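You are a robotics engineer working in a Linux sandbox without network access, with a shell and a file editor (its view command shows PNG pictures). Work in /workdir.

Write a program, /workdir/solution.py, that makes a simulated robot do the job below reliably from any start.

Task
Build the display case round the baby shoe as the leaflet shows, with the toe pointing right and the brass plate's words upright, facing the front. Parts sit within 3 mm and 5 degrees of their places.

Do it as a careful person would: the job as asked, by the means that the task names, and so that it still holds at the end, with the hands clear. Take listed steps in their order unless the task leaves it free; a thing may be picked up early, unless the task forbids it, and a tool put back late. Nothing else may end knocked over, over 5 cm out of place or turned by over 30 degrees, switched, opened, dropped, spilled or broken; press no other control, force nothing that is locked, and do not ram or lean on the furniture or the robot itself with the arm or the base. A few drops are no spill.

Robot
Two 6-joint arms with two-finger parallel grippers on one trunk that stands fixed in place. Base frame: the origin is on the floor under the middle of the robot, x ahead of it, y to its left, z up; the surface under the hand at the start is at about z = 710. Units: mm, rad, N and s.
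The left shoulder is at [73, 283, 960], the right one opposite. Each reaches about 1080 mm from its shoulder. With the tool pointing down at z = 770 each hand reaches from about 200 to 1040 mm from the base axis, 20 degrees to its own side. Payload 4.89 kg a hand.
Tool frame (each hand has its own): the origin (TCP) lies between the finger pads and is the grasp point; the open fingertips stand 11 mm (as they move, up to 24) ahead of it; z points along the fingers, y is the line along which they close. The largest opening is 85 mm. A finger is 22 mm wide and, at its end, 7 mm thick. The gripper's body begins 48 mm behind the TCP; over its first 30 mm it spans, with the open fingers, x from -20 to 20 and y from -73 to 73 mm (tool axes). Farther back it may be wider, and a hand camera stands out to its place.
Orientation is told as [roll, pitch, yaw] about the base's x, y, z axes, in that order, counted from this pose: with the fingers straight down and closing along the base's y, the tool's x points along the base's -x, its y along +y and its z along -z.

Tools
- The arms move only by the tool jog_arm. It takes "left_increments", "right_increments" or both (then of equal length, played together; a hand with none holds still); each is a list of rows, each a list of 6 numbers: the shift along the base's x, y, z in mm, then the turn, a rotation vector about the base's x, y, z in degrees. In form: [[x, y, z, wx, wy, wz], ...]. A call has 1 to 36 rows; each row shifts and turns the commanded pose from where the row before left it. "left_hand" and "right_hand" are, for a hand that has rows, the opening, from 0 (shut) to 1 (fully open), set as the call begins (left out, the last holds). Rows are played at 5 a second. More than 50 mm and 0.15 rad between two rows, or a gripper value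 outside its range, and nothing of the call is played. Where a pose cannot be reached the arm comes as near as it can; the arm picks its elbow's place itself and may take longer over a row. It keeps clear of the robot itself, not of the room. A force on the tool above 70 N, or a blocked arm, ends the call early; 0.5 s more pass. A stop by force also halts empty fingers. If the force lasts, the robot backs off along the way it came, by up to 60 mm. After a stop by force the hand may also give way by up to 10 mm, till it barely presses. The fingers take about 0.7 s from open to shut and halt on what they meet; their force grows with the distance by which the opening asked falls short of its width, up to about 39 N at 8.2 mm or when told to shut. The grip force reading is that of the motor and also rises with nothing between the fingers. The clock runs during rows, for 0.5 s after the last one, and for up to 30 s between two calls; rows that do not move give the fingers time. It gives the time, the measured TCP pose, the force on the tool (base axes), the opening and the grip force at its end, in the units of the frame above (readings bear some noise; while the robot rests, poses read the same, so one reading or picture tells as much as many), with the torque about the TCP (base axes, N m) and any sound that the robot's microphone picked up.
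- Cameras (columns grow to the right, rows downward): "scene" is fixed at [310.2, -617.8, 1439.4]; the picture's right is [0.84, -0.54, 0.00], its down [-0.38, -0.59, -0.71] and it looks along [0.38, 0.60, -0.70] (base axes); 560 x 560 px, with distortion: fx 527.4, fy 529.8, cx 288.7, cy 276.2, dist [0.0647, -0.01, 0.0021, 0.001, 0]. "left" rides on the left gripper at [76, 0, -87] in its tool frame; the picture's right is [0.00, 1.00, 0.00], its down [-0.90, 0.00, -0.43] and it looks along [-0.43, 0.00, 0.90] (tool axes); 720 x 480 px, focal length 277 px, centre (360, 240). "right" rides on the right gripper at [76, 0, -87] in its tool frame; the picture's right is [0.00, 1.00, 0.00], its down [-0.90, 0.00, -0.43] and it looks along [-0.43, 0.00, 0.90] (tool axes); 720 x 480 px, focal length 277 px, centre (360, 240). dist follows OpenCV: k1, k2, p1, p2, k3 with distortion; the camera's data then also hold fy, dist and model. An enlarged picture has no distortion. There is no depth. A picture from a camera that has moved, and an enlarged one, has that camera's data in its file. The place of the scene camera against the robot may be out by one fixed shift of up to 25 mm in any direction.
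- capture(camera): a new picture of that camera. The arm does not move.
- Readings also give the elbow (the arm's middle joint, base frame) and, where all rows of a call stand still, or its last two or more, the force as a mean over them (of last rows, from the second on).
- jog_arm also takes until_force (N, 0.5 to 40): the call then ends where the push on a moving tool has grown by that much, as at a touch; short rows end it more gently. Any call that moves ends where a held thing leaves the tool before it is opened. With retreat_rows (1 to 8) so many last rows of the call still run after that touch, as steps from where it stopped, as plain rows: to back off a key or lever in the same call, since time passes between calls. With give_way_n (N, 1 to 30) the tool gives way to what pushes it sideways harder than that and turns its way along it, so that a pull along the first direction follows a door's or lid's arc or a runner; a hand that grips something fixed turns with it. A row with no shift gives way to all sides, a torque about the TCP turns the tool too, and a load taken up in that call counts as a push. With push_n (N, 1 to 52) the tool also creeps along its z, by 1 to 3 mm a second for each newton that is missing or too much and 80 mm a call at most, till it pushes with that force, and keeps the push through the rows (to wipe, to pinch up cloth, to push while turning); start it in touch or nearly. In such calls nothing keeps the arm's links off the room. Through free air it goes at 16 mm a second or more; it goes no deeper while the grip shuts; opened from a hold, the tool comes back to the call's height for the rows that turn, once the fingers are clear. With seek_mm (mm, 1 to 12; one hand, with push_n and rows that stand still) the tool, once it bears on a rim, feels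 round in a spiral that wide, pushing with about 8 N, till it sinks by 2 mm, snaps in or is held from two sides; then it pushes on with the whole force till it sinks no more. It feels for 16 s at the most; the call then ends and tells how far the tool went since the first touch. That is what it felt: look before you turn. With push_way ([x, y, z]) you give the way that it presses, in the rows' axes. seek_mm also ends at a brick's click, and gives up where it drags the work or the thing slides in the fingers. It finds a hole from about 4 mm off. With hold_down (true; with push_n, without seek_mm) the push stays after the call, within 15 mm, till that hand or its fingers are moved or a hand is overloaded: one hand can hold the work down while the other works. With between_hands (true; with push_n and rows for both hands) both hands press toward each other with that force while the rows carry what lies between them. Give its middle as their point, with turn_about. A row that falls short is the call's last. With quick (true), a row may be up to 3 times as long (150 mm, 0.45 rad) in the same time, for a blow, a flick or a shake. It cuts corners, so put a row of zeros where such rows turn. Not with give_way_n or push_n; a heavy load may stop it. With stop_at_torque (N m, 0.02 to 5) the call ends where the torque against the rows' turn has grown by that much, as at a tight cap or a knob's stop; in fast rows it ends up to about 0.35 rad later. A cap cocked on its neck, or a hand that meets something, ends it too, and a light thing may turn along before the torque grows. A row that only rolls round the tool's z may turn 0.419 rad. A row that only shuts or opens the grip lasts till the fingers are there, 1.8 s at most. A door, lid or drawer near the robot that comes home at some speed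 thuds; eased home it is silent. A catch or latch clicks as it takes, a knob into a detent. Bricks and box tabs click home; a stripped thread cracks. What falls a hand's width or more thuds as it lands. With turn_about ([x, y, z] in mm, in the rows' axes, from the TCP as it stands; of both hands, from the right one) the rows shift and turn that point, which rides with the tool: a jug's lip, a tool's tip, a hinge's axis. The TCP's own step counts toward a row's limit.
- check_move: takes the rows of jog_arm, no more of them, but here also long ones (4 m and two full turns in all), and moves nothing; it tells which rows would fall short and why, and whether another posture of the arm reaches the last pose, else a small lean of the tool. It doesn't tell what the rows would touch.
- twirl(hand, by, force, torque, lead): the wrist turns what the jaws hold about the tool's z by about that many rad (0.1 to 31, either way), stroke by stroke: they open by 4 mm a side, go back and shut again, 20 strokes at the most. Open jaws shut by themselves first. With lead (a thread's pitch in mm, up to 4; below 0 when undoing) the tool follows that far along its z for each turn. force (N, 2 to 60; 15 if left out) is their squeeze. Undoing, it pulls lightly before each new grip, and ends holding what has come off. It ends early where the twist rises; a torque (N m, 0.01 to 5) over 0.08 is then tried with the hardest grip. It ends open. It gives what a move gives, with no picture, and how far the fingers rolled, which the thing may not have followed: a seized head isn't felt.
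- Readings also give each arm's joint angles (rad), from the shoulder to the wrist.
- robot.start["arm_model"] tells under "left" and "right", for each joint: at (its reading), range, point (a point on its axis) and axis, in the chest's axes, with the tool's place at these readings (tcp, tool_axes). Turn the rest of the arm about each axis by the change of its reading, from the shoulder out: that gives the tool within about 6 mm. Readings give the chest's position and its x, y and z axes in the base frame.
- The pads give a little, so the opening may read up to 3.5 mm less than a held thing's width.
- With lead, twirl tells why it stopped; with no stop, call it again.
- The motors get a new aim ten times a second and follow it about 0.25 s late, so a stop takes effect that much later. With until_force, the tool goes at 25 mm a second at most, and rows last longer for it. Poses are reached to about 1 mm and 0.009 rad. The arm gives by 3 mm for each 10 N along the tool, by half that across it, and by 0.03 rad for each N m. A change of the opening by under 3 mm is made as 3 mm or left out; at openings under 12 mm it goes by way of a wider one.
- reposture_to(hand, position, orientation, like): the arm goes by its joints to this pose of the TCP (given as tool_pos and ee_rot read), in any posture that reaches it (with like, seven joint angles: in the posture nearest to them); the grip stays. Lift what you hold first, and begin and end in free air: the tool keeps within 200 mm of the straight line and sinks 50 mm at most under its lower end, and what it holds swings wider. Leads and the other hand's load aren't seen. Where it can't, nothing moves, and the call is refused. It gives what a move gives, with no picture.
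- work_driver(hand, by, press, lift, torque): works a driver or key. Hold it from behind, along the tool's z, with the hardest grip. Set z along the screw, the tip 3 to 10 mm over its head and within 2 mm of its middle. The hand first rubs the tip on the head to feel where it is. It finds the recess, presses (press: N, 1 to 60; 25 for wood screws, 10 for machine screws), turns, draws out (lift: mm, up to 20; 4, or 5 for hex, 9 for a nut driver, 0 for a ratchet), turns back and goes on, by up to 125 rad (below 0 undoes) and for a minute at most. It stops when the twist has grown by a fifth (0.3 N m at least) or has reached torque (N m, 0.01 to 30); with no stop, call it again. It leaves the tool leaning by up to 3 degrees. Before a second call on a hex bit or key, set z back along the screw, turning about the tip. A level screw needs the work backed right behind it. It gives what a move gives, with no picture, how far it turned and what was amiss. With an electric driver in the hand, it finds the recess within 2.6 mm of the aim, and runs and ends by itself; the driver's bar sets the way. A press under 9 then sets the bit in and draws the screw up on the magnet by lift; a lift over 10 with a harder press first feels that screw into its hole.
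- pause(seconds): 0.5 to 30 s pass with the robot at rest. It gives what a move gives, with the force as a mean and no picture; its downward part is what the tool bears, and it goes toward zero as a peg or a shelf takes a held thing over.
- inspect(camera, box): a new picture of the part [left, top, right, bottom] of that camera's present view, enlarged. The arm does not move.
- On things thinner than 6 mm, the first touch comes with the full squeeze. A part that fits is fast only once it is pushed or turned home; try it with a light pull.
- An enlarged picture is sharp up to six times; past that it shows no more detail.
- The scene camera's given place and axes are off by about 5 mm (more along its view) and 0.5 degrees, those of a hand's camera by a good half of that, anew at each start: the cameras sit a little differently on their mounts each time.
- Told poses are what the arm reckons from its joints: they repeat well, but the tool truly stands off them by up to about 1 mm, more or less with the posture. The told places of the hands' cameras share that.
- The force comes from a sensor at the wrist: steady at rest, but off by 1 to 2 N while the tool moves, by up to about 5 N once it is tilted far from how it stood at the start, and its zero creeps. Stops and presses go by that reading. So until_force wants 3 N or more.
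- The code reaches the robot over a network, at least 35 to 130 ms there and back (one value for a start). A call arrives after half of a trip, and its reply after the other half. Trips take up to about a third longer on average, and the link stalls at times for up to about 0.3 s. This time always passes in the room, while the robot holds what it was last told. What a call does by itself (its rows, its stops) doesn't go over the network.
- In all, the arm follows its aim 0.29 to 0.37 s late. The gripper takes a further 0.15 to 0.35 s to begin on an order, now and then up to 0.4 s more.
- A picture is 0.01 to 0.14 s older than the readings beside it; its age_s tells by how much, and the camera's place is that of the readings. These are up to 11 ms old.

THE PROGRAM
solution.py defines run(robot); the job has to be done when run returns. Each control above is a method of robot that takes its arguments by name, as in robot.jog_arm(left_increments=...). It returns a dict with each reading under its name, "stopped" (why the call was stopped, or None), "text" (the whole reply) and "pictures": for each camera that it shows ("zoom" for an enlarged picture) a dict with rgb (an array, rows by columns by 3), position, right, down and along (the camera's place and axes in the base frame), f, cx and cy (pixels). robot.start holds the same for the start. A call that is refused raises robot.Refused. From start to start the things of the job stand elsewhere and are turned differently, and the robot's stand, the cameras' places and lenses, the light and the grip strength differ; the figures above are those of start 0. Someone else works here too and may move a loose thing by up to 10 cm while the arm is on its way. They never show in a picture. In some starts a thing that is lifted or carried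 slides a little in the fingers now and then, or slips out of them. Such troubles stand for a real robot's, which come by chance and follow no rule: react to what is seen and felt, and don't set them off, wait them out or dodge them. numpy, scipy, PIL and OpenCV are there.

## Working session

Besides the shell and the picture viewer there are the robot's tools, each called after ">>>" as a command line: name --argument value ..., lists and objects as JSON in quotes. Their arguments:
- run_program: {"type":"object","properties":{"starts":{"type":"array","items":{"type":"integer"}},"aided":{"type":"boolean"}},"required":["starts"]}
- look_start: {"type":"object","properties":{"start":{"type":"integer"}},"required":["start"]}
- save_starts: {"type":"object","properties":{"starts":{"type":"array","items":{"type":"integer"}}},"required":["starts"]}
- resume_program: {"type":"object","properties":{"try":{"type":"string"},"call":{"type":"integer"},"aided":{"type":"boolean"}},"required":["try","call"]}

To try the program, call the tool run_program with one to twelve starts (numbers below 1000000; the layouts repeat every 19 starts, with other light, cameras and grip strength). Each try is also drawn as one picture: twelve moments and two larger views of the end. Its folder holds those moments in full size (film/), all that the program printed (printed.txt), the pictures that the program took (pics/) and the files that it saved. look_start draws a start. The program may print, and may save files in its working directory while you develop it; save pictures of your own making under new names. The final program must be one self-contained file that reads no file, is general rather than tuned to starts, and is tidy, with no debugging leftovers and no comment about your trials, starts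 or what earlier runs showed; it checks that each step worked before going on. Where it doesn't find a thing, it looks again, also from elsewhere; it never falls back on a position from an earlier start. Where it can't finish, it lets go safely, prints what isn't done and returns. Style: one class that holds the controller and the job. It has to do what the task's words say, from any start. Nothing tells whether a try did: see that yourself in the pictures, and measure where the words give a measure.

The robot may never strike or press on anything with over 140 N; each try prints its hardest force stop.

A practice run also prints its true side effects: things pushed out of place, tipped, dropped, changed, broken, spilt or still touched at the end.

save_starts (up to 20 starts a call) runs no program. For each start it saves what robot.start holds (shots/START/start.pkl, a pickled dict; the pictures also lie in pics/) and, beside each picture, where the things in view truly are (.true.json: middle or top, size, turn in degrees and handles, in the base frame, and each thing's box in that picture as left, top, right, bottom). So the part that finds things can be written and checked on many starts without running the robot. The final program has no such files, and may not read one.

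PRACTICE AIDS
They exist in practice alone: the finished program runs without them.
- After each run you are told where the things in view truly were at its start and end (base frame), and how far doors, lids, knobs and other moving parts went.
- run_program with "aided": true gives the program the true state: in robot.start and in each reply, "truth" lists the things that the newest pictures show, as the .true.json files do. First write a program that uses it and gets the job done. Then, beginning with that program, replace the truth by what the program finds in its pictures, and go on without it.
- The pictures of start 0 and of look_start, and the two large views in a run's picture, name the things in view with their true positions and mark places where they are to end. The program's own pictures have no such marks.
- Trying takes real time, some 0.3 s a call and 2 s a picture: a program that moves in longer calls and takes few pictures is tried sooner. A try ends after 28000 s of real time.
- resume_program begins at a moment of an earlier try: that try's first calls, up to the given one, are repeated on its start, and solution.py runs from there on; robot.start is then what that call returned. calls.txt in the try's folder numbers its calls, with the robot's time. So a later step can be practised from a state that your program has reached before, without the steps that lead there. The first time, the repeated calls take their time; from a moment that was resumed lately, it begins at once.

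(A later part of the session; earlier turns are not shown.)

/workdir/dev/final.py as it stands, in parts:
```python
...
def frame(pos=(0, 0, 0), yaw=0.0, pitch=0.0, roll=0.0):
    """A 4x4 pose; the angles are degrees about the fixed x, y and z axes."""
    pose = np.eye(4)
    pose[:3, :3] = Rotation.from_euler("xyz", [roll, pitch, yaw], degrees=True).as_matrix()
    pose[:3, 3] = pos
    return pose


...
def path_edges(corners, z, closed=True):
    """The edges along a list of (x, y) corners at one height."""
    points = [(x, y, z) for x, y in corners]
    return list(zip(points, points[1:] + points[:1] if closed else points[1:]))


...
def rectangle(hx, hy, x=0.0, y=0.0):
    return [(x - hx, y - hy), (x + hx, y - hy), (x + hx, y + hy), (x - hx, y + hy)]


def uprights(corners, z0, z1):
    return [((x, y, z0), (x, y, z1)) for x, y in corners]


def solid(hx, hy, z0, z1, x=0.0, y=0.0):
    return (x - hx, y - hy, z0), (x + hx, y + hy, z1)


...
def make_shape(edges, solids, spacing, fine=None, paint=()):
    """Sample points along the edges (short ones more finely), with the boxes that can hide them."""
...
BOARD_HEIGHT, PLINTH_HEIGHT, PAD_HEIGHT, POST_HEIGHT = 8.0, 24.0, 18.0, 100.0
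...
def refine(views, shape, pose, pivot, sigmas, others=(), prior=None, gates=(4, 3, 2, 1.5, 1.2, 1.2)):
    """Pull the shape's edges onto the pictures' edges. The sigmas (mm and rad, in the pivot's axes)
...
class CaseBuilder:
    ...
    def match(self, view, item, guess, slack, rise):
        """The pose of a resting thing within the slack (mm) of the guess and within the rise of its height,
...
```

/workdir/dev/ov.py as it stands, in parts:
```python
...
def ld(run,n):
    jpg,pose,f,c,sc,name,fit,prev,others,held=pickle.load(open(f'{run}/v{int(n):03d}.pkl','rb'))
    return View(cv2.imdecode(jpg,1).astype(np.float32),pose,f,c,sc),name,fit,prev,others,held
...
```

View /workdir/runs/037_start324/film.png

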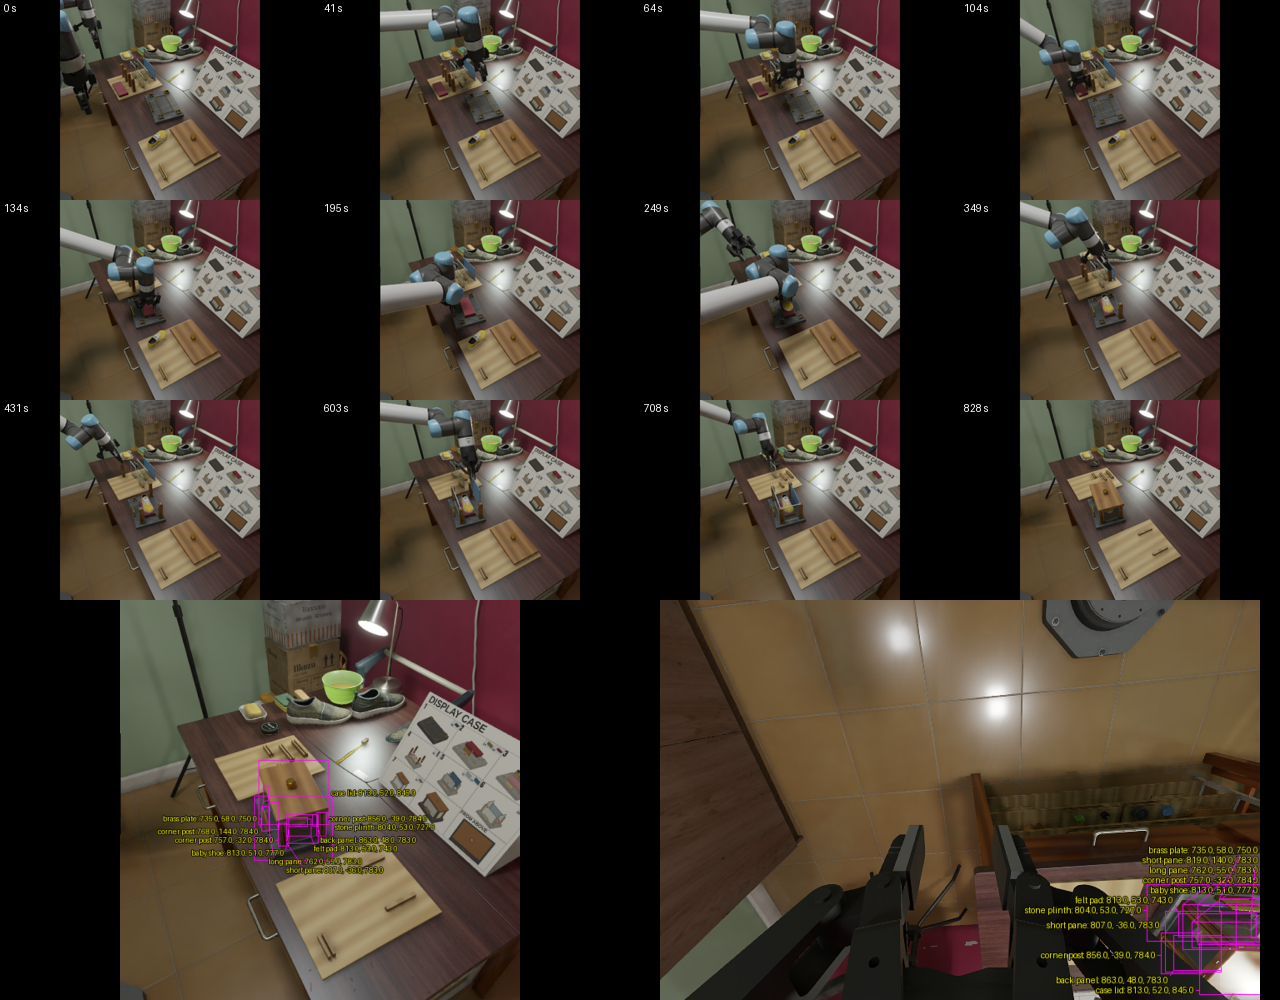

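```bash
cd /workdir; grep -n -B22 -A22 "^!! c55" runs/037_start330/log.txt | cut -c1-190; echo ======; grep -n -B22 -A30 "^!! c371" runs/037_start333/log.txt | cut -c1-190
```

```text
21-  #14 ok  plinth s=0.95 n=1131 p=0.93 [833.6 118.2 736.4 | y-1.2 t0.2] [-0.   2.   3.4  0.1 -0.   0. ]
22-  #15 ok  plinth s=0.98 n=1136 p=0.93 [835.0 117.9 736.2 | y-1.2 t0.1] [ 1.3  1.7  3.3  0.1 -0.  -0. ]
23-  #16 ok  plinth s=0.94 n=1119 p=0.94 [834.6 119.3 735.1 | y-1.2 t0.2] [ 1.   3.   2.1  0.1 -0.1  0. ]
24-  #17 ok  plinth s=0.98 n=1131 p=0.91 [832.9 118.3 735.5 | y-1.2 t0.2] [-0.8  2.1  2.6  0.2 -0.1 -0. ]
25-< calibrate [-0.53  0.06  2.55 -0.07 -0.   -0.21] [834.1 116.6 734.1 | y-1.0 t0.0]
26-  #18 ok  left board s=0.77 n=192 p=0.78 [745.2 405.6 718.0 | y5.5 t0.1] 
27-  #19 ok  felt pad s=0.89 n=180 p=0.79 [639.4 360.3 718.0 | y5.6 t0.2] [ 0.3  0.   0.1  0.  -0.1  0.1]
28-  #20 ok  back right post s=1.00 n=319 p=0.93 [714.4 312.3 718.2 | y5.7 t0.2] [0.3 0.1 0.2 0.1 0.2 0.2]
29-  #21 ok  back left post s=0.99 n=318 p=0.92 [708.5 371.9 718.2 | y5.7 t0.1] [ 0.2 -0.   0.2  0.1  0.2  0.1]
30-  #22 ok  front right post s=0.97 n=318 p=0.86 [702.6 431.5 718.2 | y5.5 t0.1] [ 0.1 -0.1  0.2  0.   0.2  0. ]
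31-  #23 ok  front left post s=0.96 n=319 p=0.91 [696.7 491.3 718.2 | y5.6 t0.1] [-0.  -0.1  0.2 -0.1  0.2  0.1]
32-  #24 ok  long pane s=0.91 n=281 p=0.50 [819.0 432.6 718.5 | y5.7 t0.5] [ 1.1 -0.2  0.4  0.1 -0.4  0.2]
33-  #25 ok  back panel s=1.00 n=198 p=0.64 [868.5 438.0 718.1 | y5.6 t0.2] [ 0.9  0.4 -0.1  0.1 -0.1  0.1]
34-  #26 ok  right pane s=0.98 n=223 p=0.50 [776.9 348.8 718.3 | y5.5 t0.4] [ 1.1  0.3  0.2 -0.1 -0.3 -0.1]
35-  #27 ok  left pane s=0.92 n=224 p=0.50 [765.3 467.7 718.2 | y5.8 t0.4] [ 1.  -0.1  0.1  0.2 -0.3  0.3]
36-> pull_plinth c49
37-    c51 t=64 l d=[0. 0. 0.] at [757.7 117.8 890.2 | y-91.0 t0.2] F [0.1, 0.0, -0.2] w 26.0 left_hand=0.31 
38-  #28 ok  plinth s=0.95 n=1084 p=0.93 [834.3 116.4 734.1 | y-1.0 t0.1] [ 0.1 -0.2 -0.   0.1 -0.   0. ]
39-    c53 t=70 l d=[ -1.42   0.01 -89.64] at [755.1 118.3 800.9 | y-91.0 t0.2] F [0.1, -0.3, 0.9] w 26.0 
40-  #29 ok  plinth s=0.98 n=912 p=0.92 [834.3 116.6 734.2 | y-1.0 t0.1] [0.  0.2 0.1 0.  0.  0. ]
41-    c55 t=74 l d=[  1.2   -0.35 -40.24] at [756.7 118.0 762.9 | y-91.0 t0.2] F [0.0, -0.4, 1.1] w 26.0 STOP row 13 (left hand): touch
42-! pull_plinth: the plinth has something in the fingers' way
43:!! c55 the plinth has something in the fingers' way
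44-> find plinth c55
45-    c57 t=81 l d=[0. 0. 0.] at [828.4 117.6 1088.9 | y0.0 t0.1] F [-0.1, 0.2, 0.1] w 85.2 left_hand=1.00 
46-  #30 BAD plinth s=0.24 n=1134 p=0.49 [833.1 125.0 735.1 | y-2.5 t0.1] [-1.3  8.4  0.9 -0.  -0.  -1.5]
47-  #31 ok  plinth s=0.98 n=1136 p=0.90 [769.6 96.9 734.2 | y-2.4 t0.0] [-64.4 -20.9   0.   -0.1   0.   -1.4]
48-> review right board c60
49-    c63 t=92 r d=[0. 0. 0.] at [763.1 -175.7 1031.9 | y35.2 t9.8] F [0.7, 0.7, -1.2] w 85.2 right_hand=1.00 
50-  #32 ok  right board s=1.00 n=93 p=0.82 [799.3 -152.0 717.0 | y5.4 t0.0] [ 0.4  0.4  0.3 -0.1 -0.  -0. ]
51-  #33 ok  brass plate s=0.98 n=101 p=0.55 [691.6 -232.8 717.0 | y5.2 t0.3] [-0.3 -0.3 -0.4  0.  -1.1 -0.2]
52-  #34 ok  baby shoe s=0.94 n=156 p=0.89 [735.1 -113.4 717.1 | y-149.4 t0.2] [ 0.4 -0.1  0.1  0.   0.  -0.1]
53-  #35 ok  lid s=0.99 n=248 p=0.94 [878.7 -144.4 722.0 | y5.4 t0.1] [-0.   0.4 -0.2 -0.1 -0.1 -0.1]
54-> review left board c67
55-    c70 t=100 l d=[0. 0. 0.] at [705.6 425.1 1034.5 | y-24.6 t10.2] F [0.1, 0.8, -0.2] w 85.2 left_hand=1.00 
56-  #36 ok  left board s=0.93 n=140 p=0.82 [745.0 405.5 718.1 | y5.7 t0.1] [-0.2 -0.1  0.1  0.1  0.   0.2]
57-  #37 ok  felt pad s=0.72 n=155 p=0.78 [638.7 361.8 718.3 | y5.7 t0.2] [-0.4  2.   0.3 -0.   0.  -0.1]
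58-  #38 ok  back right post s=0.99 n=312 p=0.89 [713.9 312.6 718.2 | y5.6 t0.3] [-0.5  0.6  0.1 -0.  -0.1 -0.2]
59-  #39 ok  back left post s=0.98 n=318 p=0.86 [708.0 372.1 718.2 | y5.6 t0.2] [-0.3  0.5 -0.  -0.  -0.1 -0.2]
60-  #40 ok  front right post s=0.98 n=320 p=0.82 [702.1 431.7 718.2 | y5.6 t0.1] [-0.2  0.5 -0.2 -0.  -0.1 -0.1]
61-  #41 ok  front left post s=0.99 n=320 p=0.93 [696.2 491.2 718.2 | y5.7 t0.1] [-0.1  0.3 -0.3 -0.1 -0.1 -0.1]
62-  #42 ok  long pane s=0.89 n=262 p=0.50 [818.2 433.4 718.6 | y5.6 t0.4] [-0.5  0.8 -0.  -0.2  0.  -0.2]
63-  #43 ok  back panel s=1.00 n=197 p=0.70 [867.7 438.0 718.2 | y5.7 t0.3] [-0.5 -0.1  0.  -0.1 -0.1 -0.1]
64-  #44 ok  right pane s=0.92 n=219 p=0.50 [776.3 348.6 718.2 | y5.6 t0.3] [-0.6 -0.  -0.1 -0.1  0.1 -0. ]
65-  #45 ok  left pane s=0.95 n=222 p=0.50 [764.2 468.4 718.5 | y5.7 t0.3] [-0.7  0.8  0.1 -0.2  0.1 -0.2]
======
339-  #101 ok  plinth s=0.98 n=161 p=0.84 [765.2 -105.7 733.9 | y-5.2 t0.1] [ 0.2 -0.2 -0.  -0.   0.   0.1]
340-  guides r s=0.94 n=264 [-0.13 -0.02 -0.03 -0.13]
341-  #102 ok  plinth s=0.85 n=442 p=0.83 [764.6 -105.8 733.6 | y-5.3 t0.1] [-0.5 -0.1 -0.4 -0.  -0.  -0.1]
342-  guides l s=0.92 n=236 [ 0.06 -0.37 -0.01 -0.24]
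343-  #103 ok  left pane s=0.87 n=382 p=0.50 [773.4 -18.9 854.1 | y84.6 t0.7] [-0.9  0.1  0.3  0.3  0.5 -0.1]
344-> insert c357
345-    c358 t=719 l d=[ -5.12  -0.03 -15.67] at [758.1 -16.8 936.6 | y-5.7 t28.6] F [-0.8, -1.5, -0.6] w 2.9 
346-  hover miss [-0.05  0.2   0.57]
347-    c359 t=721 l d=[ 0.   0.  -6.5] at [757.5 -17.2 929.6 | y-5.7 t28.6] F [-0.4, -0.9, -0.8] w 2.9 
348-    c360 t=723 l d=[-2.79  0.27 -0.  ] at [755.1 -16.1 930.0 | y-5.7 t28.6] F [-0.8, -1.5, -0.9] w 2.9 
349-    c361 t=725 l d=[ 0.  0. -6.] at [755.0 -16.3 924.5 | y-5.7 t28.6] F [-0.6, -1.4, -0.8] w 2.9 
350-    c362 t=728 l d=[ 7.47 -0.8  -4.27] at [762.1 -17.3 919.7 | y-5.7 t25.5] F [-0.9, -1.0, -1.2] w 2.9 
351-    c363 t=730 l d=[  0.   0. -10.] at [762.2 -17.4 909.9 | y-5.7 t25.5] F [-1.0, -1.0, -0.8] w 2.9 
352-    c364 t=736 l d=[  0.     0.   -64.72] at [762.1 -17.1 846.0 | y-5.7 t25.5] F [-0.7, -1.3, -0.6] w 2.9 
353-    c365 t=741 l d=[  0.     0.   -18.32] at [762.5 -17.3 832.1 | y-5.6 t25.4] F [-0.5, -1.2, 0.1] w 2.9 STOP row 23 (left hand): touch
354-< insert True [ 0.28 -0.12  0.9 ]
355-    c366 t=743 l d=[0. 0. 0.] at [762.5 -17.3 832.2 | y-5.7 t25.4] F [-0.2, -1.3, -0.2] w 16.6 left_hand=0.20 
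356-> check left left pane c368
357-  #104 ok  plinth s=0.94 n=517 p=0.89 [764.6 -106.0 733.6 | y-5.3 t0.0] [ 0.  -0.2  0.  -0.1  0.   0. ]
358-  #105 BAD left pane s=0.62 n=138 p=0.50 [773.1 -17.9 734.1 | y84.3 t0.2] [ 0.4  0.1  0.6  0.  -0.2 -0.1]
359-! check: the left pane is not where it should be
360-! install: the left pane is not where it should be
361:!! c371 the left pane is not where it should be
362-> find left pane c371
363-> locate left pane c371
364-    c373 t=755 l d=[0. 0. 0.] at [787.2 45.3 976.7 | y-100.2 t19.9] F [0.5, -1.1, -0.8] w 85.1 left_hand=1.00 
365-  round #106 5 views c382
366-> follow_loose c382
367-<ge    hone s=0.840 n=499 p=0.50 [775.8 -17.3 733.8 | y84.5 t0.5]
368-<ge    hone s=0.888 n=511 p=0.50 [773.2 -17.4 734.4 | y84.3 t0.3]
369-<ge    hone s=0.861 n=498 p=0.50 [776.1 -17.7 734.4 | y84.2 t0.3]
370-<ge    hone s=0.766 n=934 p=0.50 [757.4 -16.2 734.3 | y-95.2 t0.3]
371-<ge    hone s=0.659 n=1010 p=0.50 [768.8 4.3 733.5 | y-95.6 t12.7]
372-<ge    hone s=0.887 n=513 p=0.50 [773.2 -17.4 734.4 | y84.4 t0.4]
373-    c384 t=789 l d=[0. 0. 0.] at [783.4 31.6 991.0 | y-100.0 t19.7] F [0.2, -1.4, -0.7] w 85.1 left_hand=1.00 
374-  round #107 5 views c393
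375-loc    hone s=0.742 n=481 p=0.50 [773.0 -17.6 734.4 | y84.3 t0.1]
376-    c395 t=809 l d=[0. 0. 0.] at [784.2 31.1 990.6 | y-100.0 t19.9] F [0.4, -1.1, -0.4] w 85.1 left_hand=1.00 
377-  round #108 5 views c404
378-loc    hone s=0.693 n=482 p=0.50 [773.1 -17.6 734.1 | y84.3 t0.2]
379-< locate False  fitted=False
380-> locate left pane c404
381-    c406 t=830 l d=[0. 0. 0.] at [864.1 64.6 976.3 | y-100.3 t20.0] F [0.5, -1.1, -0.6] w 85.1 left_hand=1.00 
382-  round #109 6 views c417
383-> follow_loose c417
384-<ge    hone s=0.912 n=639 p=0.50 [773.1 -17.4 734.4 | y-95.8 t0.3]
385-<ge    hone s=0.915 n=637 p=0.50 [773.2 -17.4 734.4 | y84.2 t0.3]
386-<ge    hone s=0.679 n=926 p=0.50 [763.3 -35.7 735.1 | y84.8 t11.1]
387-<ge    hone s=0.706 n=932 p=0.50 [782.8 -18.4 734.4 | y84.2 t0.3]
388-<ge    hone s=0.917 n=637 p=0.50 [773.2 -17.4 734.4 | y84.2 t0.3]
389-    c419 t=868 l d=[0. 0. 0.] at [785.2 31.5 989.5 | y-99.9 t19.9] F [0.7, -0.9, -0.5] w 85.1 left_hand=1.00 
390-  round #110 5 views c428
391-loc    hone s=0.787 n=483 p=0.50 [773.2 -17.9 734.2 | y84.3 t0.1]
```

```bash
cd /workdir; sed -n 391,440p runs/037_start333/log.txt | cut -c1-170; cat dev/ov.py; python dev/ov.py runs/037_start333 105
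```

```text
loc    hone s=0.787 n=483 p=0.50 [773.2 -17.9 734.2 | y84.3 t0.1]
< locate True [773.2 -17.9 734.2 | y84.3 t0.1] fitted=True
> review right board c428
    c431 t=891 r d=[0. 0. 0.] at [657.6 -382.3 1030.9 | y24.4 t9.9] F [0.0, 0.8, -0.3] w 85.1 right_hand=1.00 
  #111 ok  right board s=0.99 n=93 p=0.83 [695.2 -365.0 718.2 | y-5.9 t0.1] [-0.2  0.1  0.1 -0.1 -0.  -0.1]
  #112 ok  lid s=1.00 n=248 p=0.94 [774.3 -373.2 723.5 | y-5.9 t0.2] [-0.1  0.6  0.1 -0.   0.1  0. ]
> review left board c433
    c436 t=899 l d=[0. 0. 0.] at [718.1 219.1 1034.1 | y-36.1 t10.0] F [0.1, -0.4, -0.6] w 85.1 left_hand=1.00 
  #113 ok  left board s=0.90 n=184 p=0.97 [750.5 192.3 717.8 | y-5.9 t0.0] [-0.  -0.2  0.2  0.1  0.1  0.2]
> review plinth c437
    c440 t=908 r d=[0. 0. 0.] at [727.0 -123.6 1046.9 | y24.6 t10.0] F [-0.1, 0.1, -0.1] w 85.1 right_hand=1.00 
  #114 ok  plinth s=0.99 n=498 p=0.69 [765.0 -105.7 734.3 | y-5.3 t0.1] [ 0.3  0.3  0.7  0.  -0.   0. ]
  #115 ok  felt pad s=0.84 n=87 p=0.51 [763.8 -106.6 736.4 | y-5.3 t0.2] [-0.3 -1.3  0.9  0.   0.   0.1]
  #116 ok  brass plate s=0.91 n=80 p=0.95 [687.8 -98.2 732.8 | y-5.3 t0.0] [-0.2  0.3 -0.5  0.   0.   0.1]
  #117 ok  baby shoe s=0.99 n=127 p=0.82 [764.3 -105.6 752.3 | y-6.1 t0.1] [-0.2  0.   0.  -0.  -0.  -0.1]
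  #118 ok  back right post s=0.90 n=199 p=0.64 [806.7 -197.8 734.7 | y-5.3 t0.1] [-1.  -0.5  1.   0.   0.  -0.3]
  #119 ok  back left post s=0.99 n=194 p=0.58 [823.3 -22.4 734.0 | y-5.1 t0.1] [ 0.4  0.5  0.   0.   0.1 -0. ]
  #120 ok  front right post s=0.92 n=278 p=0.73 [707.2 -188.9 735.0 | y-5.3 t0.0] [-0.2  0.1  0.5 -0.   0.1 -0.1]
  #121 ok  front left post s=0.89 n=263 p=0.66 [723.4 -13.1 734.8 | y-5.0 t0.1] [-0.1 -0.   0.3  0.   0.   0.3]
  #122 ok  long pane s=0.91 n=256 p=0.50 [715.3 -101.1 735.9 | y-4.9 t0.2] [-0.3 -0.4  0.9  0.  -0.   0. ]
  #123 ok  back panel s=1.00 n=167 p=0.79 [814.9 -110.2 734.0 | y-5.3 t0.1] [ 0.5  0.1 -0.1 -0.   0.1  0.3]
> install lid c450
    c452 t=916 r d=[0. 0. 0.] at [769.9 -372.7 892.4 | y-5.8 t19.9] F [-0.9, 1.3, 0.3] w 38.1 right_hand=0.45 
  #124 ok  lid s=1.00 n=248 p=0.87 [774.9 -373.0 723.3 | y-6.0 t0.3] [ 0.6  0.3 -0.2  0.   0.2 -0.1]
    c454 t=921 r d=[  1.07   0.5  -86.63] at [772.1 -372.2 806.1 | y-5.8 t19.9] F [-0.6, 0.7, -0.7] w 38.1 
  #125 ok  lid s=0.99 n=238 p=0.85 [773.6 -372.7 724.3 | y-5.9 t0.5] [-1.3  0.1  1.   0.1  0.3  0.1]
    c456 t=922 r d=[-2.22  0.09  0.67] at [769.9 -372.4 807.0 | y-6.0 t19.6] F [-0.2, 0.9, -0.5] w 38.1 
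    c457 t=926 r d=[ -0.03   0.2  -40.23] at [770.0 -372.2 765.8 | y-5.9 t19.6] F [0.0, 1.3, -0.6] w 38.1 
    c458 t=928 r d=[0. 0. 0.] at [769.9 -372.1 765.9 | y-6.0 t19.6] F [0.0, 0.7, -0.7] w 24.0 right_hand=0.00 
    c459 t=930 r d=[ 0.  0. 18.] at [769.8 -372.0 783.8 | y-5.9 t19.6] F [-0.1, 0.4, -1.9] w 24.0 
    c461 t=937 r d=[  0.67   0.7  -10.89] at [761.2 -106.1 896.4 | y-5.6 t20.1] F [0.0, 0.9, -2.1] w 24.0 
> line_up c461
  #126 ok  lid s=0.94 n=208 p=0.76 [766.2 -106.5 853.1 | y-5.4 t0.5] [-35.7 263.8 129.1   0.3  -1.    0.4]
  guides r s=0.86 n=125 [ 0.58 -0.09  0.    0.07]
> insert c463
    c464 t=941 r d=[ -0.46   0.69 -15.84] at [760.0 -105.6 880.6 | y-5.1 t20.0] F [-0.5, 0.2, -2.0] w 24.0 
    c466 t=944 r d=[ 0.74  0.09 -3.94] at [761.1 -105.2 880.6 | y-5.4 t19.5] F [0.1, 0.7, -2.6] w 24.0 
  hover miss [0.23 0.08 0.03]
    c467 t=948 r d=[  0.     0.   -12.53] at [760.7 -105.5 870.2 | y-5.5 t19.6] F [-1.1, 1.1, -0.1] w 24.0 STOP row 18 (right hand): touch
< insert True [-0.08 -0.16 -1.36]
    c468 t=950 r d=[0. 0. 0.] at [760.7 -105.5 870.2 | y-5.5 t19.6] F [-0.6, 1.4, -0.3] w 37.8 right_hand=0.45 
> check right lid c470
  #127 ok  plinth s=0.92 n=219 p=0.80 [765.2 -105.6 734.2 | y-5.3 t0.1] [ 0.2  0.  -0.   0.  -0.  -0.1]
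  #128 ok  lid s=0.99 n=248 p=0.91 [765.0 -106.4 827.6 | y-5.3 t0.1] [-0.5 -0.6 -0.6 -0.   0.2 -0. ]
< check lid [ 0.09 -0.72 -0.63 -0.03  0.15  0.05]
real 2658.8294179439545
"""ov.py rundir n n n ... : overlays"""
from core import *
ITEMS={t.name:t for t in [make_plinth(),make_board('left'),make_board('right'),*make_parts()]}
def ld(run,n):
    jpg,pose,f,c,sc,name,fit,prev,others,held=pickle.load(open(f'{run}/v{int(n):03d}.pkl','rb'))
    return View(cv2.imdecode(jpg,1).astype(np.float32),pose,f,c,sc),name,fit,prev,others,held
if __name__=='__main__':
    import os
    run=sys.argv[1] if '/' in sys.argv[1] else glob.glob(f'/workdir/runs/{sys.argv[1]}')[0]; ims=[]
    for n in sys.argv[2:]:
        v,name,fit,prev,others,held=ld(run,n.rstrip('r'))
        im=draw(v,[] if n.endswith('r') else [(ITEMS[name].kind.shape,fit,others)],1,1.25); cv2.putText(im,f'{n} {name}',(5,20),0,.7,(255,255,0),2); ims.append(im)
    if len(ims)>4: ims=[cv2.resize(i,None,fx=.7,fy=.7,interpolation=cv2.INTER_AREA) for i in ims]
    show(ims,3 if len(ims)>4 else min(2,len(ims)))
```

View /workdir/dev/a.png

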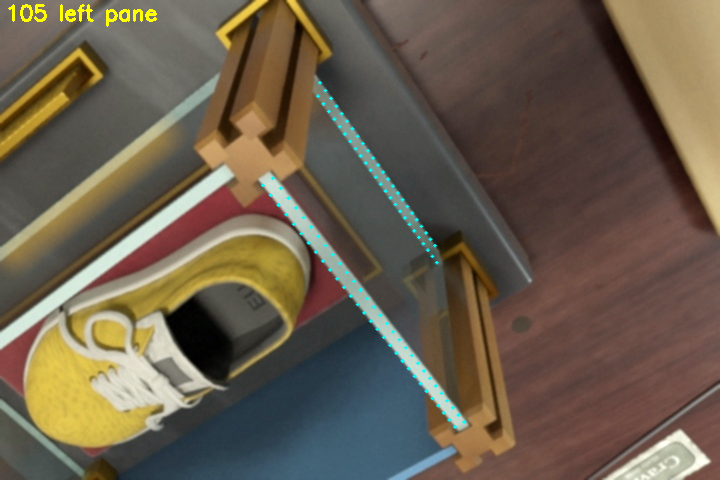

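```bash
cd /workdir; cat > dev/_t.py <<'E'
import re,glob,collections,numpy as np
d=collections.defaultdict(list)
for f in sorted(glob.glob('runs/03[3457]_*/log.txt')):
    ctx=''
    for l in open(f):
        if l.startswith('> '): ctx=l.split()[1]
        m=re.match(r'\s+#(\d+) (ok|BAD)\s+(.*?) s=([\d.]+) n=(\d+) p=([\d.]+)',l)
        if m:
            nm=m[3]
            nm='post' if 'post' in nm else nm
            d[ctx,nm].append((float(m[4]),int(m[5]),float(m[6]),m[2],f.split('/')[1],m[1]))
for k,v in sorted(d.items()):
    ok=[x for x in v if x[3]=='ok']
    if not ok: continue
    s=np.array([x[0] for x in ok]); n=np.array([x[1] for x in ok]); p=np.array([x[2] for x in ok])
    print(k,len(ok),'bad',len(v)-len(ok),'s',np.sort(s)[:4],np.median(s).round(2),'n',n.min(),'p',np.sort(p)[:2])
E
python dev/_t.py
```

```text
('calibrate', 'baby shoe') 48 bad 0 s [0.93 0.93 0.93 0.93] 0.98 n 114 p [0.52 0.65]
('calibrate', 'back panel') 47 bad 0 s [0.94 0.95 0.96 0.97] 1.0 n 196 p [0.34 0.52]
('calibrate', 'brass plate') 48 bad 0 s [0.78 0.8  0.82 0.84] 0.98 n 96 p [0.62 0.65]
('calibrate', 'felt pad') 43 bad 4 s [0.64 0.64 0.65 0.65] 0.76 n 180 p [0.59 0.75]
('calibrate', 'left board') 47 bad 4 s [0.7  0.71 0.71 0.71] 0.74 n 192 p [0.54 0.7 ]
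('calibrate', 'left pane') 47 bad 0 s [0.77 0.8  0.82 0.83] 0.89 n 203 p [0.5 0.5]
('calibrate', 'lid') 48 bad 0 s [0.95 0.98 0.98 0.99] 1.0 n 248 p [0.72 0.78]
('calibrate', 'long pane') 47 bad 0 s [0.81 0.82 0.87 0.87] 0.89 n 279 p [0.5 0.5]
('calibrate', 'plinth') 582 bad 0 s [0.69 0.71 0.77 0.78] 0.95 n 1109 p [0.38 0.39]
('calibrate', 'post') 188 bad 0 s [0.84 0.9  0.94 0.94] 0.98 n 245 p [0.62 0.65]
('calibrate', 'right board') 48 bad 0 s [0.75 0.75 0.75 0.76] 0.81 n 122 p [0.6  0.72]
('calibrate', 'right pane') 47 bad 0 s [0.84 0.87 0.89 0.89] 0.96 n 158 p [0.5 0.5]
('check', 'baby shoe') 46 bad 0 s [0.98 0.99 0.99 0.99] 0.99 n 125 p [0.67 0.72]
('check', 'back panel') 44 bad 0 s [0.98 0.99 0.99 0.99] 1.0 n 160 p [0.49 0.68]
('check', 'brass plate') 49 bad 0 s [0.96 0.97 0.97 0.97] 0.99 n 78 p [0.76 0.79]
('check', 'felt pad') 46 bad 0 s [0.93 0.94 0.94 0.95] 0.96 n 138 p [0.55 0.78]
('check', 'left pane') 38 bad 1 s [0.66 0.69 0.69 0.72] 0.78 n 107 p [0.5 0.5]
('check', 'lid') 39 bad 0 s [0.97 0.98 0.98 0.98] 0.98 n 248 p [0.61 0.73]
('check', 'long pane') 43 bad 0 s [0.93 0.95 0.95 0.96] 0.98 n 212 p [0.5 0.5]
('check', 'plinth') 529 bad 0 s [0.83 0.84 0.85 0.86] 0.97 n 186 p [0.38 0.39]
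('check', 'post') 180 bad 0 s [0.87 0.89 0.9  0.91] 0.97 n 255 p [0.51 0.53]
('check', 'right pane') 43 bad 0 s [0.78 0.85 0.89 0.9 ] 0.98 n 105 p [0.5 0.5]
('find', 'back panel') 1 bad 0 s [0.88] 0.88 n 204 p [0.57]
('find', 'felt pad') 1 bad 0 s [0.89] 0.89 n 204 p [0.81]
('find', 'left board') 4 bad 2 s [0.65 0.67 0.76 0.84] 0.72 n 137 p [0.73 0.86]
('find', 'left pane') 1 bad 0 s [0.78] 0.78 n 215 p [0.5]
('find', 'long pane') 1 bad 0 s [0.94] 0.94 n 248 p [0.5]
('find', 'plinth') 51 bad 10 s [0.88 0.88 0.89 0.9 ] 0.95 n 447 p [0.57 0.63]
('find', 'post') 4 bad 0 s [0.94 0.95 0.97 0.99] 0.96 n 302 p [0.74 0.86]
('find', 'right pane') 1 bad 0 s [0.88] 0.88 n 220 p [0.5]
('install', 'baby shoe') 122 bad 0 s [0.81 0.81 0.84 0.84] 0.91 n 91 p [0.57 0.58]
('install', 'back panel') 98 bad 0 s [0.92 0.94 0.96 0.97] 1.0 n 176 p [0.04 0.14]
('install', 'brass plate') 102 bad 0 s [0.84 0.92 0.95 0.95] 1.0 n 77 p [0.28 0.29]
('install', 'felt pad') 118 bad 1 s [0.73 0.75 0.75 0.77] 0.92 n 126 p [0.46 0.48]
('install', 'left pane') 90 bad 0 s [0.73 0.84 0.92 0.92] 0.98 n 141 p [0.5 0.5]
('install', 'lid') 86 bad 0 s [0.88 0.94 0.95 0.95] 0.99 n 236 p [0.69 0.7 ]
('install', 'long pane') 104 bad 0 s [0.84 0.86 0.89 0.89] 1.0 n 128 p [0.5 0.5]
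('install', 'post') 390 bad 0 s [0.91 0.92 0.92 0.92] 0.96 n 204 p [0.31 0.32]
('install', 'right pane') 86 bad 0 s [0.81 0.83 0.83 0.86] 0.97 n 108 p [0.5 0.5]
('line_up', 'baby shoe') 72 bad 0 s [0.79 0.85 0.86 0.86] 0.89 n 210 p [0.22 0.26]
('line_up', 'back panel') 48 bad 0 s [0.96 0.96 0.97 0.97] 0.99 n 351 p [0.43 0.5 ]
('line_up', 'brass plate') 50 bad 0 s [0.93 0.95 0.96 0.96] 0.99 n 128 p [0.68 0.69]
('line_up', 'felt pad') 50 bad 0 s [0.94 0.95 0.95 0.95] 0.98 n 110 p [0.49 0.52]
('line_up', 'left pane') 43 bad 0 s [0.86 0.87 0.87 0.87] 0.89 n 328 p [0.5 0.5]
('line_up', 'lid') 47 bad 0 s [0.68 0.72 0.88 0.9 ] 0.95 n 206 p [0.63 0.65]
('line_up', 'long pane') 51 bad 0 s [0.88 0.89 0.89 0.9 ] 0.97 n 437 p [0.5 0.5]
('line_up', 'plinth') 877 bad 1 s [0.63 0.64 0.64 0.64] 0.96 n 141 p [0.22 0.3 ]
('line_up', 'post') 189 bad 0 s [0.74 0.92 0.92 0.93] 0.98 n 195 p [0.11 0.12]
('line_up', 'right pane') 47 bad 0 s [0.8  0.83 0.84 0.84] 0.9 n 328 p [0.5 0.5]
('pull_plinth', 'plinth') 83 bad 0 s [0.86 0.87 0.87 0.87] 0.93 n 851 p [0.42 0.43]
('review', 'baby shoe') 159 bad 1 s [0.82 0.82 0.89 0.9 ] 0.99 n 114 p [0.57 0.65]
('review', 'back panel') 160 bad 1 s [0.69 0.71 0.84 0.86] 1.0 n 157 p [0.58 0.58]
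('review', 'brass plate') 156 bad 0 s [0.7  0.74 0.78 0.79] 0.96 n 53 p [0.33 0.36]
('review', 'felt pad') 83 bad 0 s [0.72 0.77 0.78 0.78] 0.91 n 69 p [0.46 0.46]
('review', 'left board') 127 bad 3 s [0.64 0.68 0.73 0.75] 0.92 n 129 p [0.69 0.75]
('review', 'left pane') 118 bad 1 s [0.81 0.82 0.84 0.84] 0.92 n 152 p [0.5 0.5]
('review', 'lid') 124 bad 0 s [0.92 0.94 0.95 0.95] 0.99 n 248 p [0.65 0.77]
('review', 'long pane') 157 bad 0 s [0.73 0.81 0.82 0.83] 0.95 n 213 p [0.5 0.5]
('review', 'plinth') 156 bad 0 s [0.86 0.86 0.87 0.87] 0.96 n 374 p [0.46 0.48]
('review', 'post') 617 bad 3 s [0.64 0.85 0.86 0.86] 0.97 n 191 p [0.32 0.36]
('review', 'right board') 124 bad 0 s [0.85 0.87 0.88 0.89] 0.99 n 84 p [0.7  0.78]
('review', 'right pane') 88 bad 1 s [0.8  0.81 0.81 0.81] 0.89 n 183 p [0.5 0.5]
```

```bash
cd /workdir; cat >> dev/_t.py <<'E'
print()
for k in [('line_up','plinth'),('calibrate','felt pad'),('calibrate','left board'),('review','left board'),('line_up','lid')]:
    print(k); 
    for x in sorted(d[k])[:14]: print('  ',x)
E
python dev/_t.py | sed -n '/^$/,$p'
```

```text
('line_up', 'plinth')
   (0.6, 159, 0.93, 'BAD', '033_start250', '145')
   (0.63, 291, 0.82, 'ok', '033_start256', '139')
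   (0.64, 291, 0.91, 'ok', '033_start250', '143')
   (0.64, 325, 0.91, 'ok', '033_start253', '135')
   (0.64, 358, 0.93, 'ok', '033_start250', '164')
   (0.68, 239, 0.74, 'ok', '033_start258', '70')
   (0.68, 312, 0.97, 'ok', '033_start259', '229')
   (0.69, 345, 0.8, 'ok', '033_start258', '206')
   (0.73, 325, 0.97, 'ok', '033_start259', '231')
   (0.73, 351, 0.82, 'ok', '033_start258', '204')
   (0.75, 265, 0.94, 'ok', '033_start250', '139')
   (0.76, 358, 0.79, 'ok', '033_start254', '137')
   (0.76, 385, 0.82, 'ok', '033_start252', '137')
   (0.78, 366, 0.76, 'ok', '033_start257', '142')
('calibrate', 'felt pad')
   (0.52, 180, 0.84, 'BAD', '035_start320', '19')
   (0.54, 180, 0.9, 'BAD', '033_start260', '19')
   (0.57, 180, 0.75, 'BAD', '037_start332', '19')
   (0.61, 180, 0.82, 'BAD', '034_start308', '19')
   (0.64, 180, 0.81, 'ok', '034_start301', '19')
   (0.64, 180, 0.83, 'ok', '035_start321', '19')
   (0.65, 180, 0.81, 'ok', '033_start258', '19')
   (0.65, 180, 0.81, 'ok', '037_start333', '19')
   (0.66, 180, 0.84, 'ok', '035_start315', '19')
   (0.67, 180, 0.78, 'ok', '034_start302', '19')
   (0.68, 180, 0.84, 'ok', '033_start259', '19')
   (0.68, 180, 0.85, 'ok', '033_start253', '19')
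   (0.69, 180, 0.87, 'ok', '037_start335', '19')
   (0.7, 180, 0.91, 'ok', '034_start307', '19')
('calibrate', 'left board')
   (0.43, 192, 0.61, 'BAD', '035_start316', '28')
   (0.45, 192, 0.61, 'BAD', '035_start316', '27')
   (0.58, 192, 0.53, 'BAD', '035_start316', '26')
   (0.6, 192, 0.82, 'BAD', '035_start316', '25')
   (0.7, 192, 0.83, 'ok', '034_start309', '18')
   (0.71, 192, 0.76, 'ok', '034_start304', '18')
   (0.71, 192, 0.8, 'ok', '034_start310', '18')
   (0.71, 192, 0.81, 'ok', '035_start321', '18')
   (0.71, 192, 0.82, 'ok', '033_start260', '18')
   (0.71, 192, 0.82, 'ok', '037_start329', '18')
   (0.71, 192, 0.83, 'ok', '033_start258', '18')
   (0.72, 192, 0.82, 'ok', '034_start307', '18')
   (0.72, 192, 0.83, 'ok', '033_start259', '18')
   (0.73, 192, 0.7, 'ok', '034_start302', '18')
('review', 'left board')
   (0.53, 140, 0.92, 'BAD', '035_start315', '186')
   (0.54, 140, 0.5, 'BAD', '035_start316', '102')
   (0.61, 148, 0.91, 'BAD', '035_start316', '121')
   (0.64, 142, 0.91, 'ok', '035_start316', '152')
   (0.68, 155, 0.75, 'ok', '035_start315', '248')
   (0.73, 184, 0.82, 'ok', '035_start317', '226')
   (0.75, 184, 0.8, 'ok', '035_start317', '241')
   (0.76, 149, 0.94, 'ok', '037_start335', '78')
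   (0.76, 184, 0.81, 'ok', '035_start317', '209')
   (0.76, 184, 0.83, 'ok', '035_start313', '234')
   (0.76, 184, 0.91, 'ok', '035_start312', '296')
   (0.77, 183, 0.75, 'ok', '035_start314', '235')
   (0.77, 184, 0.82, 'ok', '035_start313', '219')
   (0.77, 184, 0.91, 'ok', '035_start312', '279')
('line_up', 'lid')
   (0.68, 212, 0.65, 'ok', '033_start250', '138')
   (0.72, 212, 0.76, 'ok', '033_start250', '140')
   (0.88, 218, 0.8, 'ok', '034_start305', '117')
   (0.9, 207, 0.71, 'ok', '037_start332', '116')
   (0.91, 207, 0.78, 'ok', '033_start259', '230')
   (0.93, 207, 0.78, 'ok', '037_start335', '135')
   (0.93, 207, 0.79, 'ok', '033_start259', '228')
   (0.93, 208, 0.7, 'ok', '034_start307', '114')
   (0.93, 208, 0.77, 'ok', '037_start326', '114')
   (0.93, 218, 0.75, 'ok', '033_start256', '138')
   (0.93, 218, 0.76, 'ok', '035_start314', '264')
   (0.93, 218, 0.81, 'ok', '037_start324', '119')
   (0.93, 219, 0.71, 'ok', '034_start303', '114')
   (0.94, 207, 0.76, 'ok', '035_start320', '177')
```

```bash
cd /workdir; python dev/ov.py runs/037_start332 19 19r; grep -A12 "#19 BAD" runs/037_start332/log.txt | cut -c1-150;  grep -A18 "> locate felt pad" runs/037_start332/log.txt | cut -c1-150
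```

```text
  #19 BAD felt pad s=0.57 n=180 p=0.75 [714.2 280.3 718.5 | y1.8 t0.1] [-0.   0.4  0.2 -0.  -0.1  0.1]
  #20 ok  back right post s=0.97 n=322 p=0.88 [785.5 227.2 718.6 | y1.5 t0.2] [-0.4  0.2  0.2  0.1  0.2 -0.2]
  #21 ok  back left post s=0.99 n=246 p=0.79 [783.8 287.1 718.6 | y1.7 t0.2] [-0.2  0.1  0.2  0.1  0.2 -0.1]
  #22 ok  front right post s=0.98 n=322 p=0.79 [782.0 346.9 718.6 | y1.6 t0.2] [-0.2 -0.   0.2  0.   0.3 -0.2]
  #23 ok  front left post s=0.98 n=322 p=0.85 [780.3 406.7 718.6 | y1.7 t0.2] [-0.  -0.1  0.2 -0.1  0.2 -0.1]
  #24 ok  long pane s=0.88 n=285 p=0.50 [898.4 339.9 718.8 | y1.8 t0.6] [ 0.9 -0.5  0.4  0.1 -0.6  0. ]
  #25 ok  back panel s=1.00 n=200 p=0.55 [948.1 341.7 718.4 | y1.5 t0.2] [ 0.7 -0.3  0.  -0.  -0.2 -0.2]
  #26 ok  right pane s=0.92 n=195 p=0.50 [851.0 258.4 718.6 | y1.6 t0.6] [ 1.1 -0.6  0.2  0.1 -0.6 -0.2]
  #27 ok  left pane s=0.80 n=223 p=0.50 [847.4 378.7 718.6 | y1.8 t0.5] [ 1.2 -0.2  0.2  0.2 -0.4  0.1]
> find felt pad c49
> locate felt pad c49
    c51 t=64 l d=[0. 0. 0.] at [728.8 345.1 975.4 | y-100.0 t20.4] F [-0.2, -0.5, 0.3] w 85.1 left_hand=1.00 
  round #28 6 views c62
> locate felt pad c49
    c51 t=64 l d=[0. 0. 0.] at [728.8 345.1 975.4 | y-100.0 t20.4] F [-0.2, -0.5, 0.3] w 85.1 left_hand=1.00 
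  round #28 6 views c62
> follow_loose c62
fol    hone s=0.935 n=1850 p=0.80 [786.2 227.0 718.2 | y1.3 t0.0]
fol    hone s=0.941 n=1732 p=0.78 [784.6 287.0 718.1 | y1.6 t0.1]
fol    hone s=0.922 n=1873 p=0.76 [782.9 347.0 718.2 | y1.9 t0.1]
<ge    hone s=0.886 n=1127 p=0.85 [714.7 279.8 733.9 | y-178.3 t179.9]
<ge    hone s=0.927 n=1078 p=0.85 [714.2 279.9 717.1 | y-178.3 t4.0]
<ge    hone s=0.886 n=1127 p=0.85 [714.7 279.9 715.9 | y-178.3 t0.1]
<ge    hone s=0.886 n=1127 p=0.85 [714.7 279.8 733.9 | y1.7 t179.9]
<ge    hone s=0.886 n=1127 p=0.85 [714.7 279.8 734.0 | y1.8 t179.9]
<ge    hone s=0.917 n=1078 p=0.85 [714.2 279.9 717.1 | y1.7 t4.1]
<ge    hone s=0.886 n=1127 p=0.85 [714.7 279.8 733.9 | y1.7 t179.9]
<ge    hone s=0.772 n=1122 p=0.85 [713.4 280.4 730.5 | y1.6 t168.3]
<ge    hone s=0.887 n=1127 p=0.85 [714.7 279.9 715.9 | y1.7 t0.1]
    c64 t=107 l d=[0. 0. 0.] at [725.7 330.7 929.8 | y-99.9 t19.8] F [-0.1, -0.6, 0.2] w 85.1 left_hand=1.00 
  round #29 6 views c75
loc    hone s=0.775 n=1079 p=0.85 [714.5 279.9 716.8 | y-178.4 t1.1]
```

View /workdir/dev/a.png

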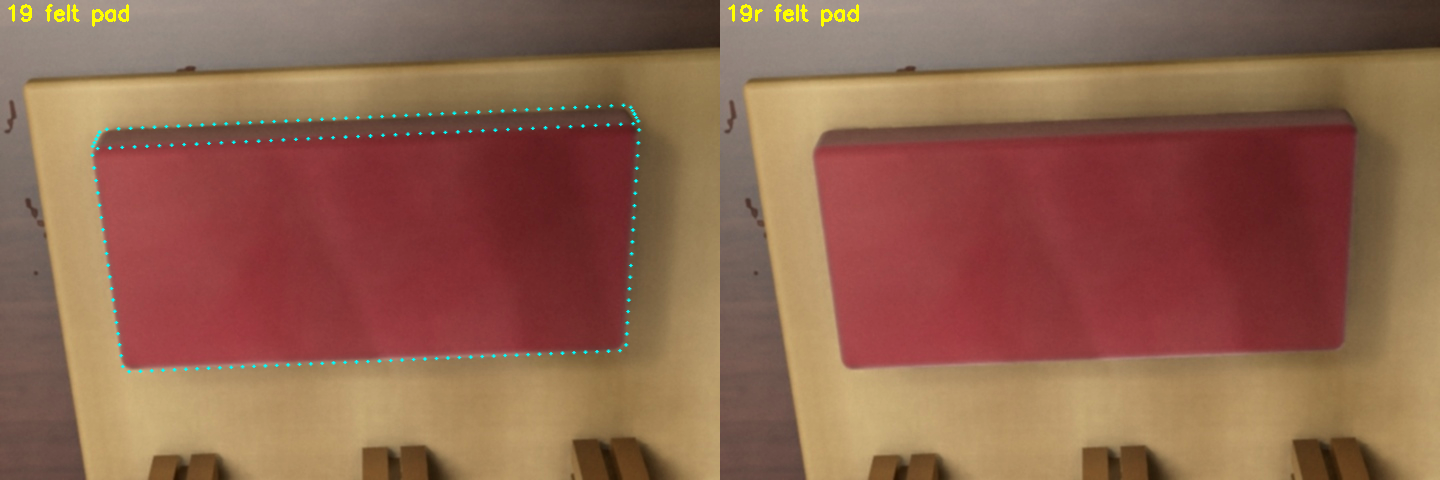

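```bash
cd /workdir/dev; cat core.py | head -20; cat > _t.py <<'E'
from core import *
import re
from ov import ld
cases=[]
for f in sorted(glob.glob('/workdir/runs/03[47]_*/log.txt')):
    ctx=''
    for l in open(f):
        if l.startswith('> '): ctx=l.split()[1]
        m=re.match(r'\s+#(\d+) (ok|BAD)\s+felt pad s=([\d.]+)',l)
        if m and float(m[3])>.45:
            v,name,fit,prev,others,held=ld(f[:-8],m[1]); cases.append((ctx,v,fit,others))
print(len(cases))
def shp(a,za,b,zb,u):
    edges = path_edges(rectangle(29-b, 67-b), zb) + path_edges(rectangle(29-a, 67-a), PAD_HEIGHT - za)
    m=max(a,b,u)
    return make_shape(edges + uprights(rectangle(29-u, 67-u), 2, PAD_HEIGHT - 2),[solid(29-m, 67-m, zb, PAD_HEIGHT - za)], 3.0)
for p in [(.4,.4,.4,.4,.4),(.6,.6,.6,.6,.6),(.8,.8,.8,.8,.8),(.4,1,.4,1,.6),(.3,1.3,.3,1.3,.6),(.5,.8,.5,1.4,.6),(.5,.5,.5,1.5,.6),(.4,1,.4,2,.6),(.2,1.6,.2,1.6,.6)]:
    s=shp(*p); r={}
    for ctx,v,fit,others in cases:
        pose=fit.pose if hasattr(fit,'pose') else fit
        f=refine([v],s,pose,frame(),np.array([3,3,.15,.002,.002,.05]),others)
        r.setdefault(ctx,[]).append(f.support)
    print(p,{k:(round(min(x),2),round(np.mean(x),2)) for k,x in r.items()})
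E
python _t.py 2>&1 | sed 's/np.float64//g'
```

```text
import glob,sys
sys.path.insert(0,'/workdir/dev')
from util import load, Image, pickle, json
for _f in sorted(glob.glob('/workdir/src/[0-3]*.py')): exec(compile(open(_f).read(),_f,'exec'))
def mkview(pic,X=np.eye(4),screens=()):
    T=np.eye(4); T[:3,:3]=Rotation.from_matrix(np.stack([pic['right'],pic['down'],pic['along']],1)).as_matrix(); T[:3,3]=pic['position']
    return View(cv2.GaussianBlur(pic['rgb'].astype(np.float32),(0,0),0.7),T@X,pic['f'],np.array([pic['cx'],pic['cy']])-0.5,list(screens))
def draw(view,items,scale=2,gain=1.3):
    im=cv2.resize(np.clip(view.image*gain,0,255).astype(np.uint8),None,fx=scale,fy=scale,interpolation=cv2.INTER_CUBIC)
    for it in items:
        shape,pose=it[:2]; others=it[2] if len(it)>2 else ()
        s=visible(view,shape,pose,others); px,_=project(view,apply(pose,shape.points[s]))
        for u,v in (px+0.5)*scale-0.5: cv2.circle(im,(int(round(u*8)),int(round(v*8))),9,(0,255,255),-1,cv2.LINE_AA,3)
    return im
def show(ims,cols,out='/workdir/dev/a.png'):
    h=max(i.shape[0] for i in ims); w=max(i.shape[1] for i in ims)
    M=np.zeros((h*((len(ims)+cols-1)//cols),w*cols,3),np.uint8)
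    for k,i in enumerate(ims): M[k//cols*h:k//cols*h+i.shape[0],k%cols*w:k%cols*w+i.shape[1]]=i
    Image.fromarray(M).save(out)
def fitdims(build,dims,free,views,poses,sig,iters=6,gate=(3,2.5,2,1.5,1.2,1.2)):
134
(0.4, 0.4, 0.4, 0.4, 0.4) {'calibrate': ((0.62), (0.79)), 'install': ((0.78), (0.93)), 'line_up': ((0.97), (0.99)), 'check': ((0.92), (0.95)), 'review': ((0.7), (0.89))}
(0.6, 0.6, 0.6, 0.6, 0.6) {'calibrate': ((0.69), (0.9)), 'install': ((0.74), (0.96)), 'line_up': ((0.97), (0.99)), 'check': ((0.78), (0.88)), 'review': ((0.69), (0.87))}
(0.8, 0.8, 0.8, 0.8, 0.8) {'calibrate': ((0.74), (0.87)), 'install': ((0.83), (0.98)), 'line_up': ((0.95), (0.99)), 'check': ((0.89), (0.97)), 'review': ((0.65), (0.86))}
(0.4, 1, 0.4, 1, 0.6) {'calibrate': ((0.73), (0.9)), 'install': ((0.75), (0.95)), 'line_up': ((0.97), (0.99)), 'check': ((0.81), (0.94)), 'review': ((0.7), (0.88))}
(0.3, 1.3, 0.3, 1.3, 0.6) {'calibrate': ((0.79), (0.91)), 'install': ((0.77), (0.94)), 'line_up': ((0.97), (0.99)), 'check': ((0.83), (0.95)), 'review': ((0.72), (0.88))}
(0.5, 0.8, 0.5, 1.4, 0.6) {'calibrate': ((0.89), (0.95)), 'install': ((0.74), (0.95)), 'line_up': ((0.97), (0.99)), 'check': ((0.77), (0.91)), 'review': ((0.7), (0.89))}
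(0.5, 0.5, 0.5, 1.5, 0.6) {'calibrate': ((0.76), (0.93)), 'install': ((0.77), (0.94)), 'line_up': ((0.96), (0.99)), 'check': ((0.8), (0.92)), 'review': ((0.72), (0.89))}
(0.4, 1, 0.4, 2, 0.6) {'calibrate': ((0.87), (0.94)), 'install': ((0.75), (0.95)), 'line_up': ((0.97), (0.99)), 'check': ((0.78), (0.93)), 'review': ((0.73), (0.9))}
(0.2, 1.6, 0.2, 1.6, 0.6) {'calibrate': ((0.78), (0.89)), 'install': ((0.76), (0.95)), 'line_up': ((0.97), (0.99)), 'check': ((0.85), (0.96)), 'review': ((0.75), (0.89))}
```

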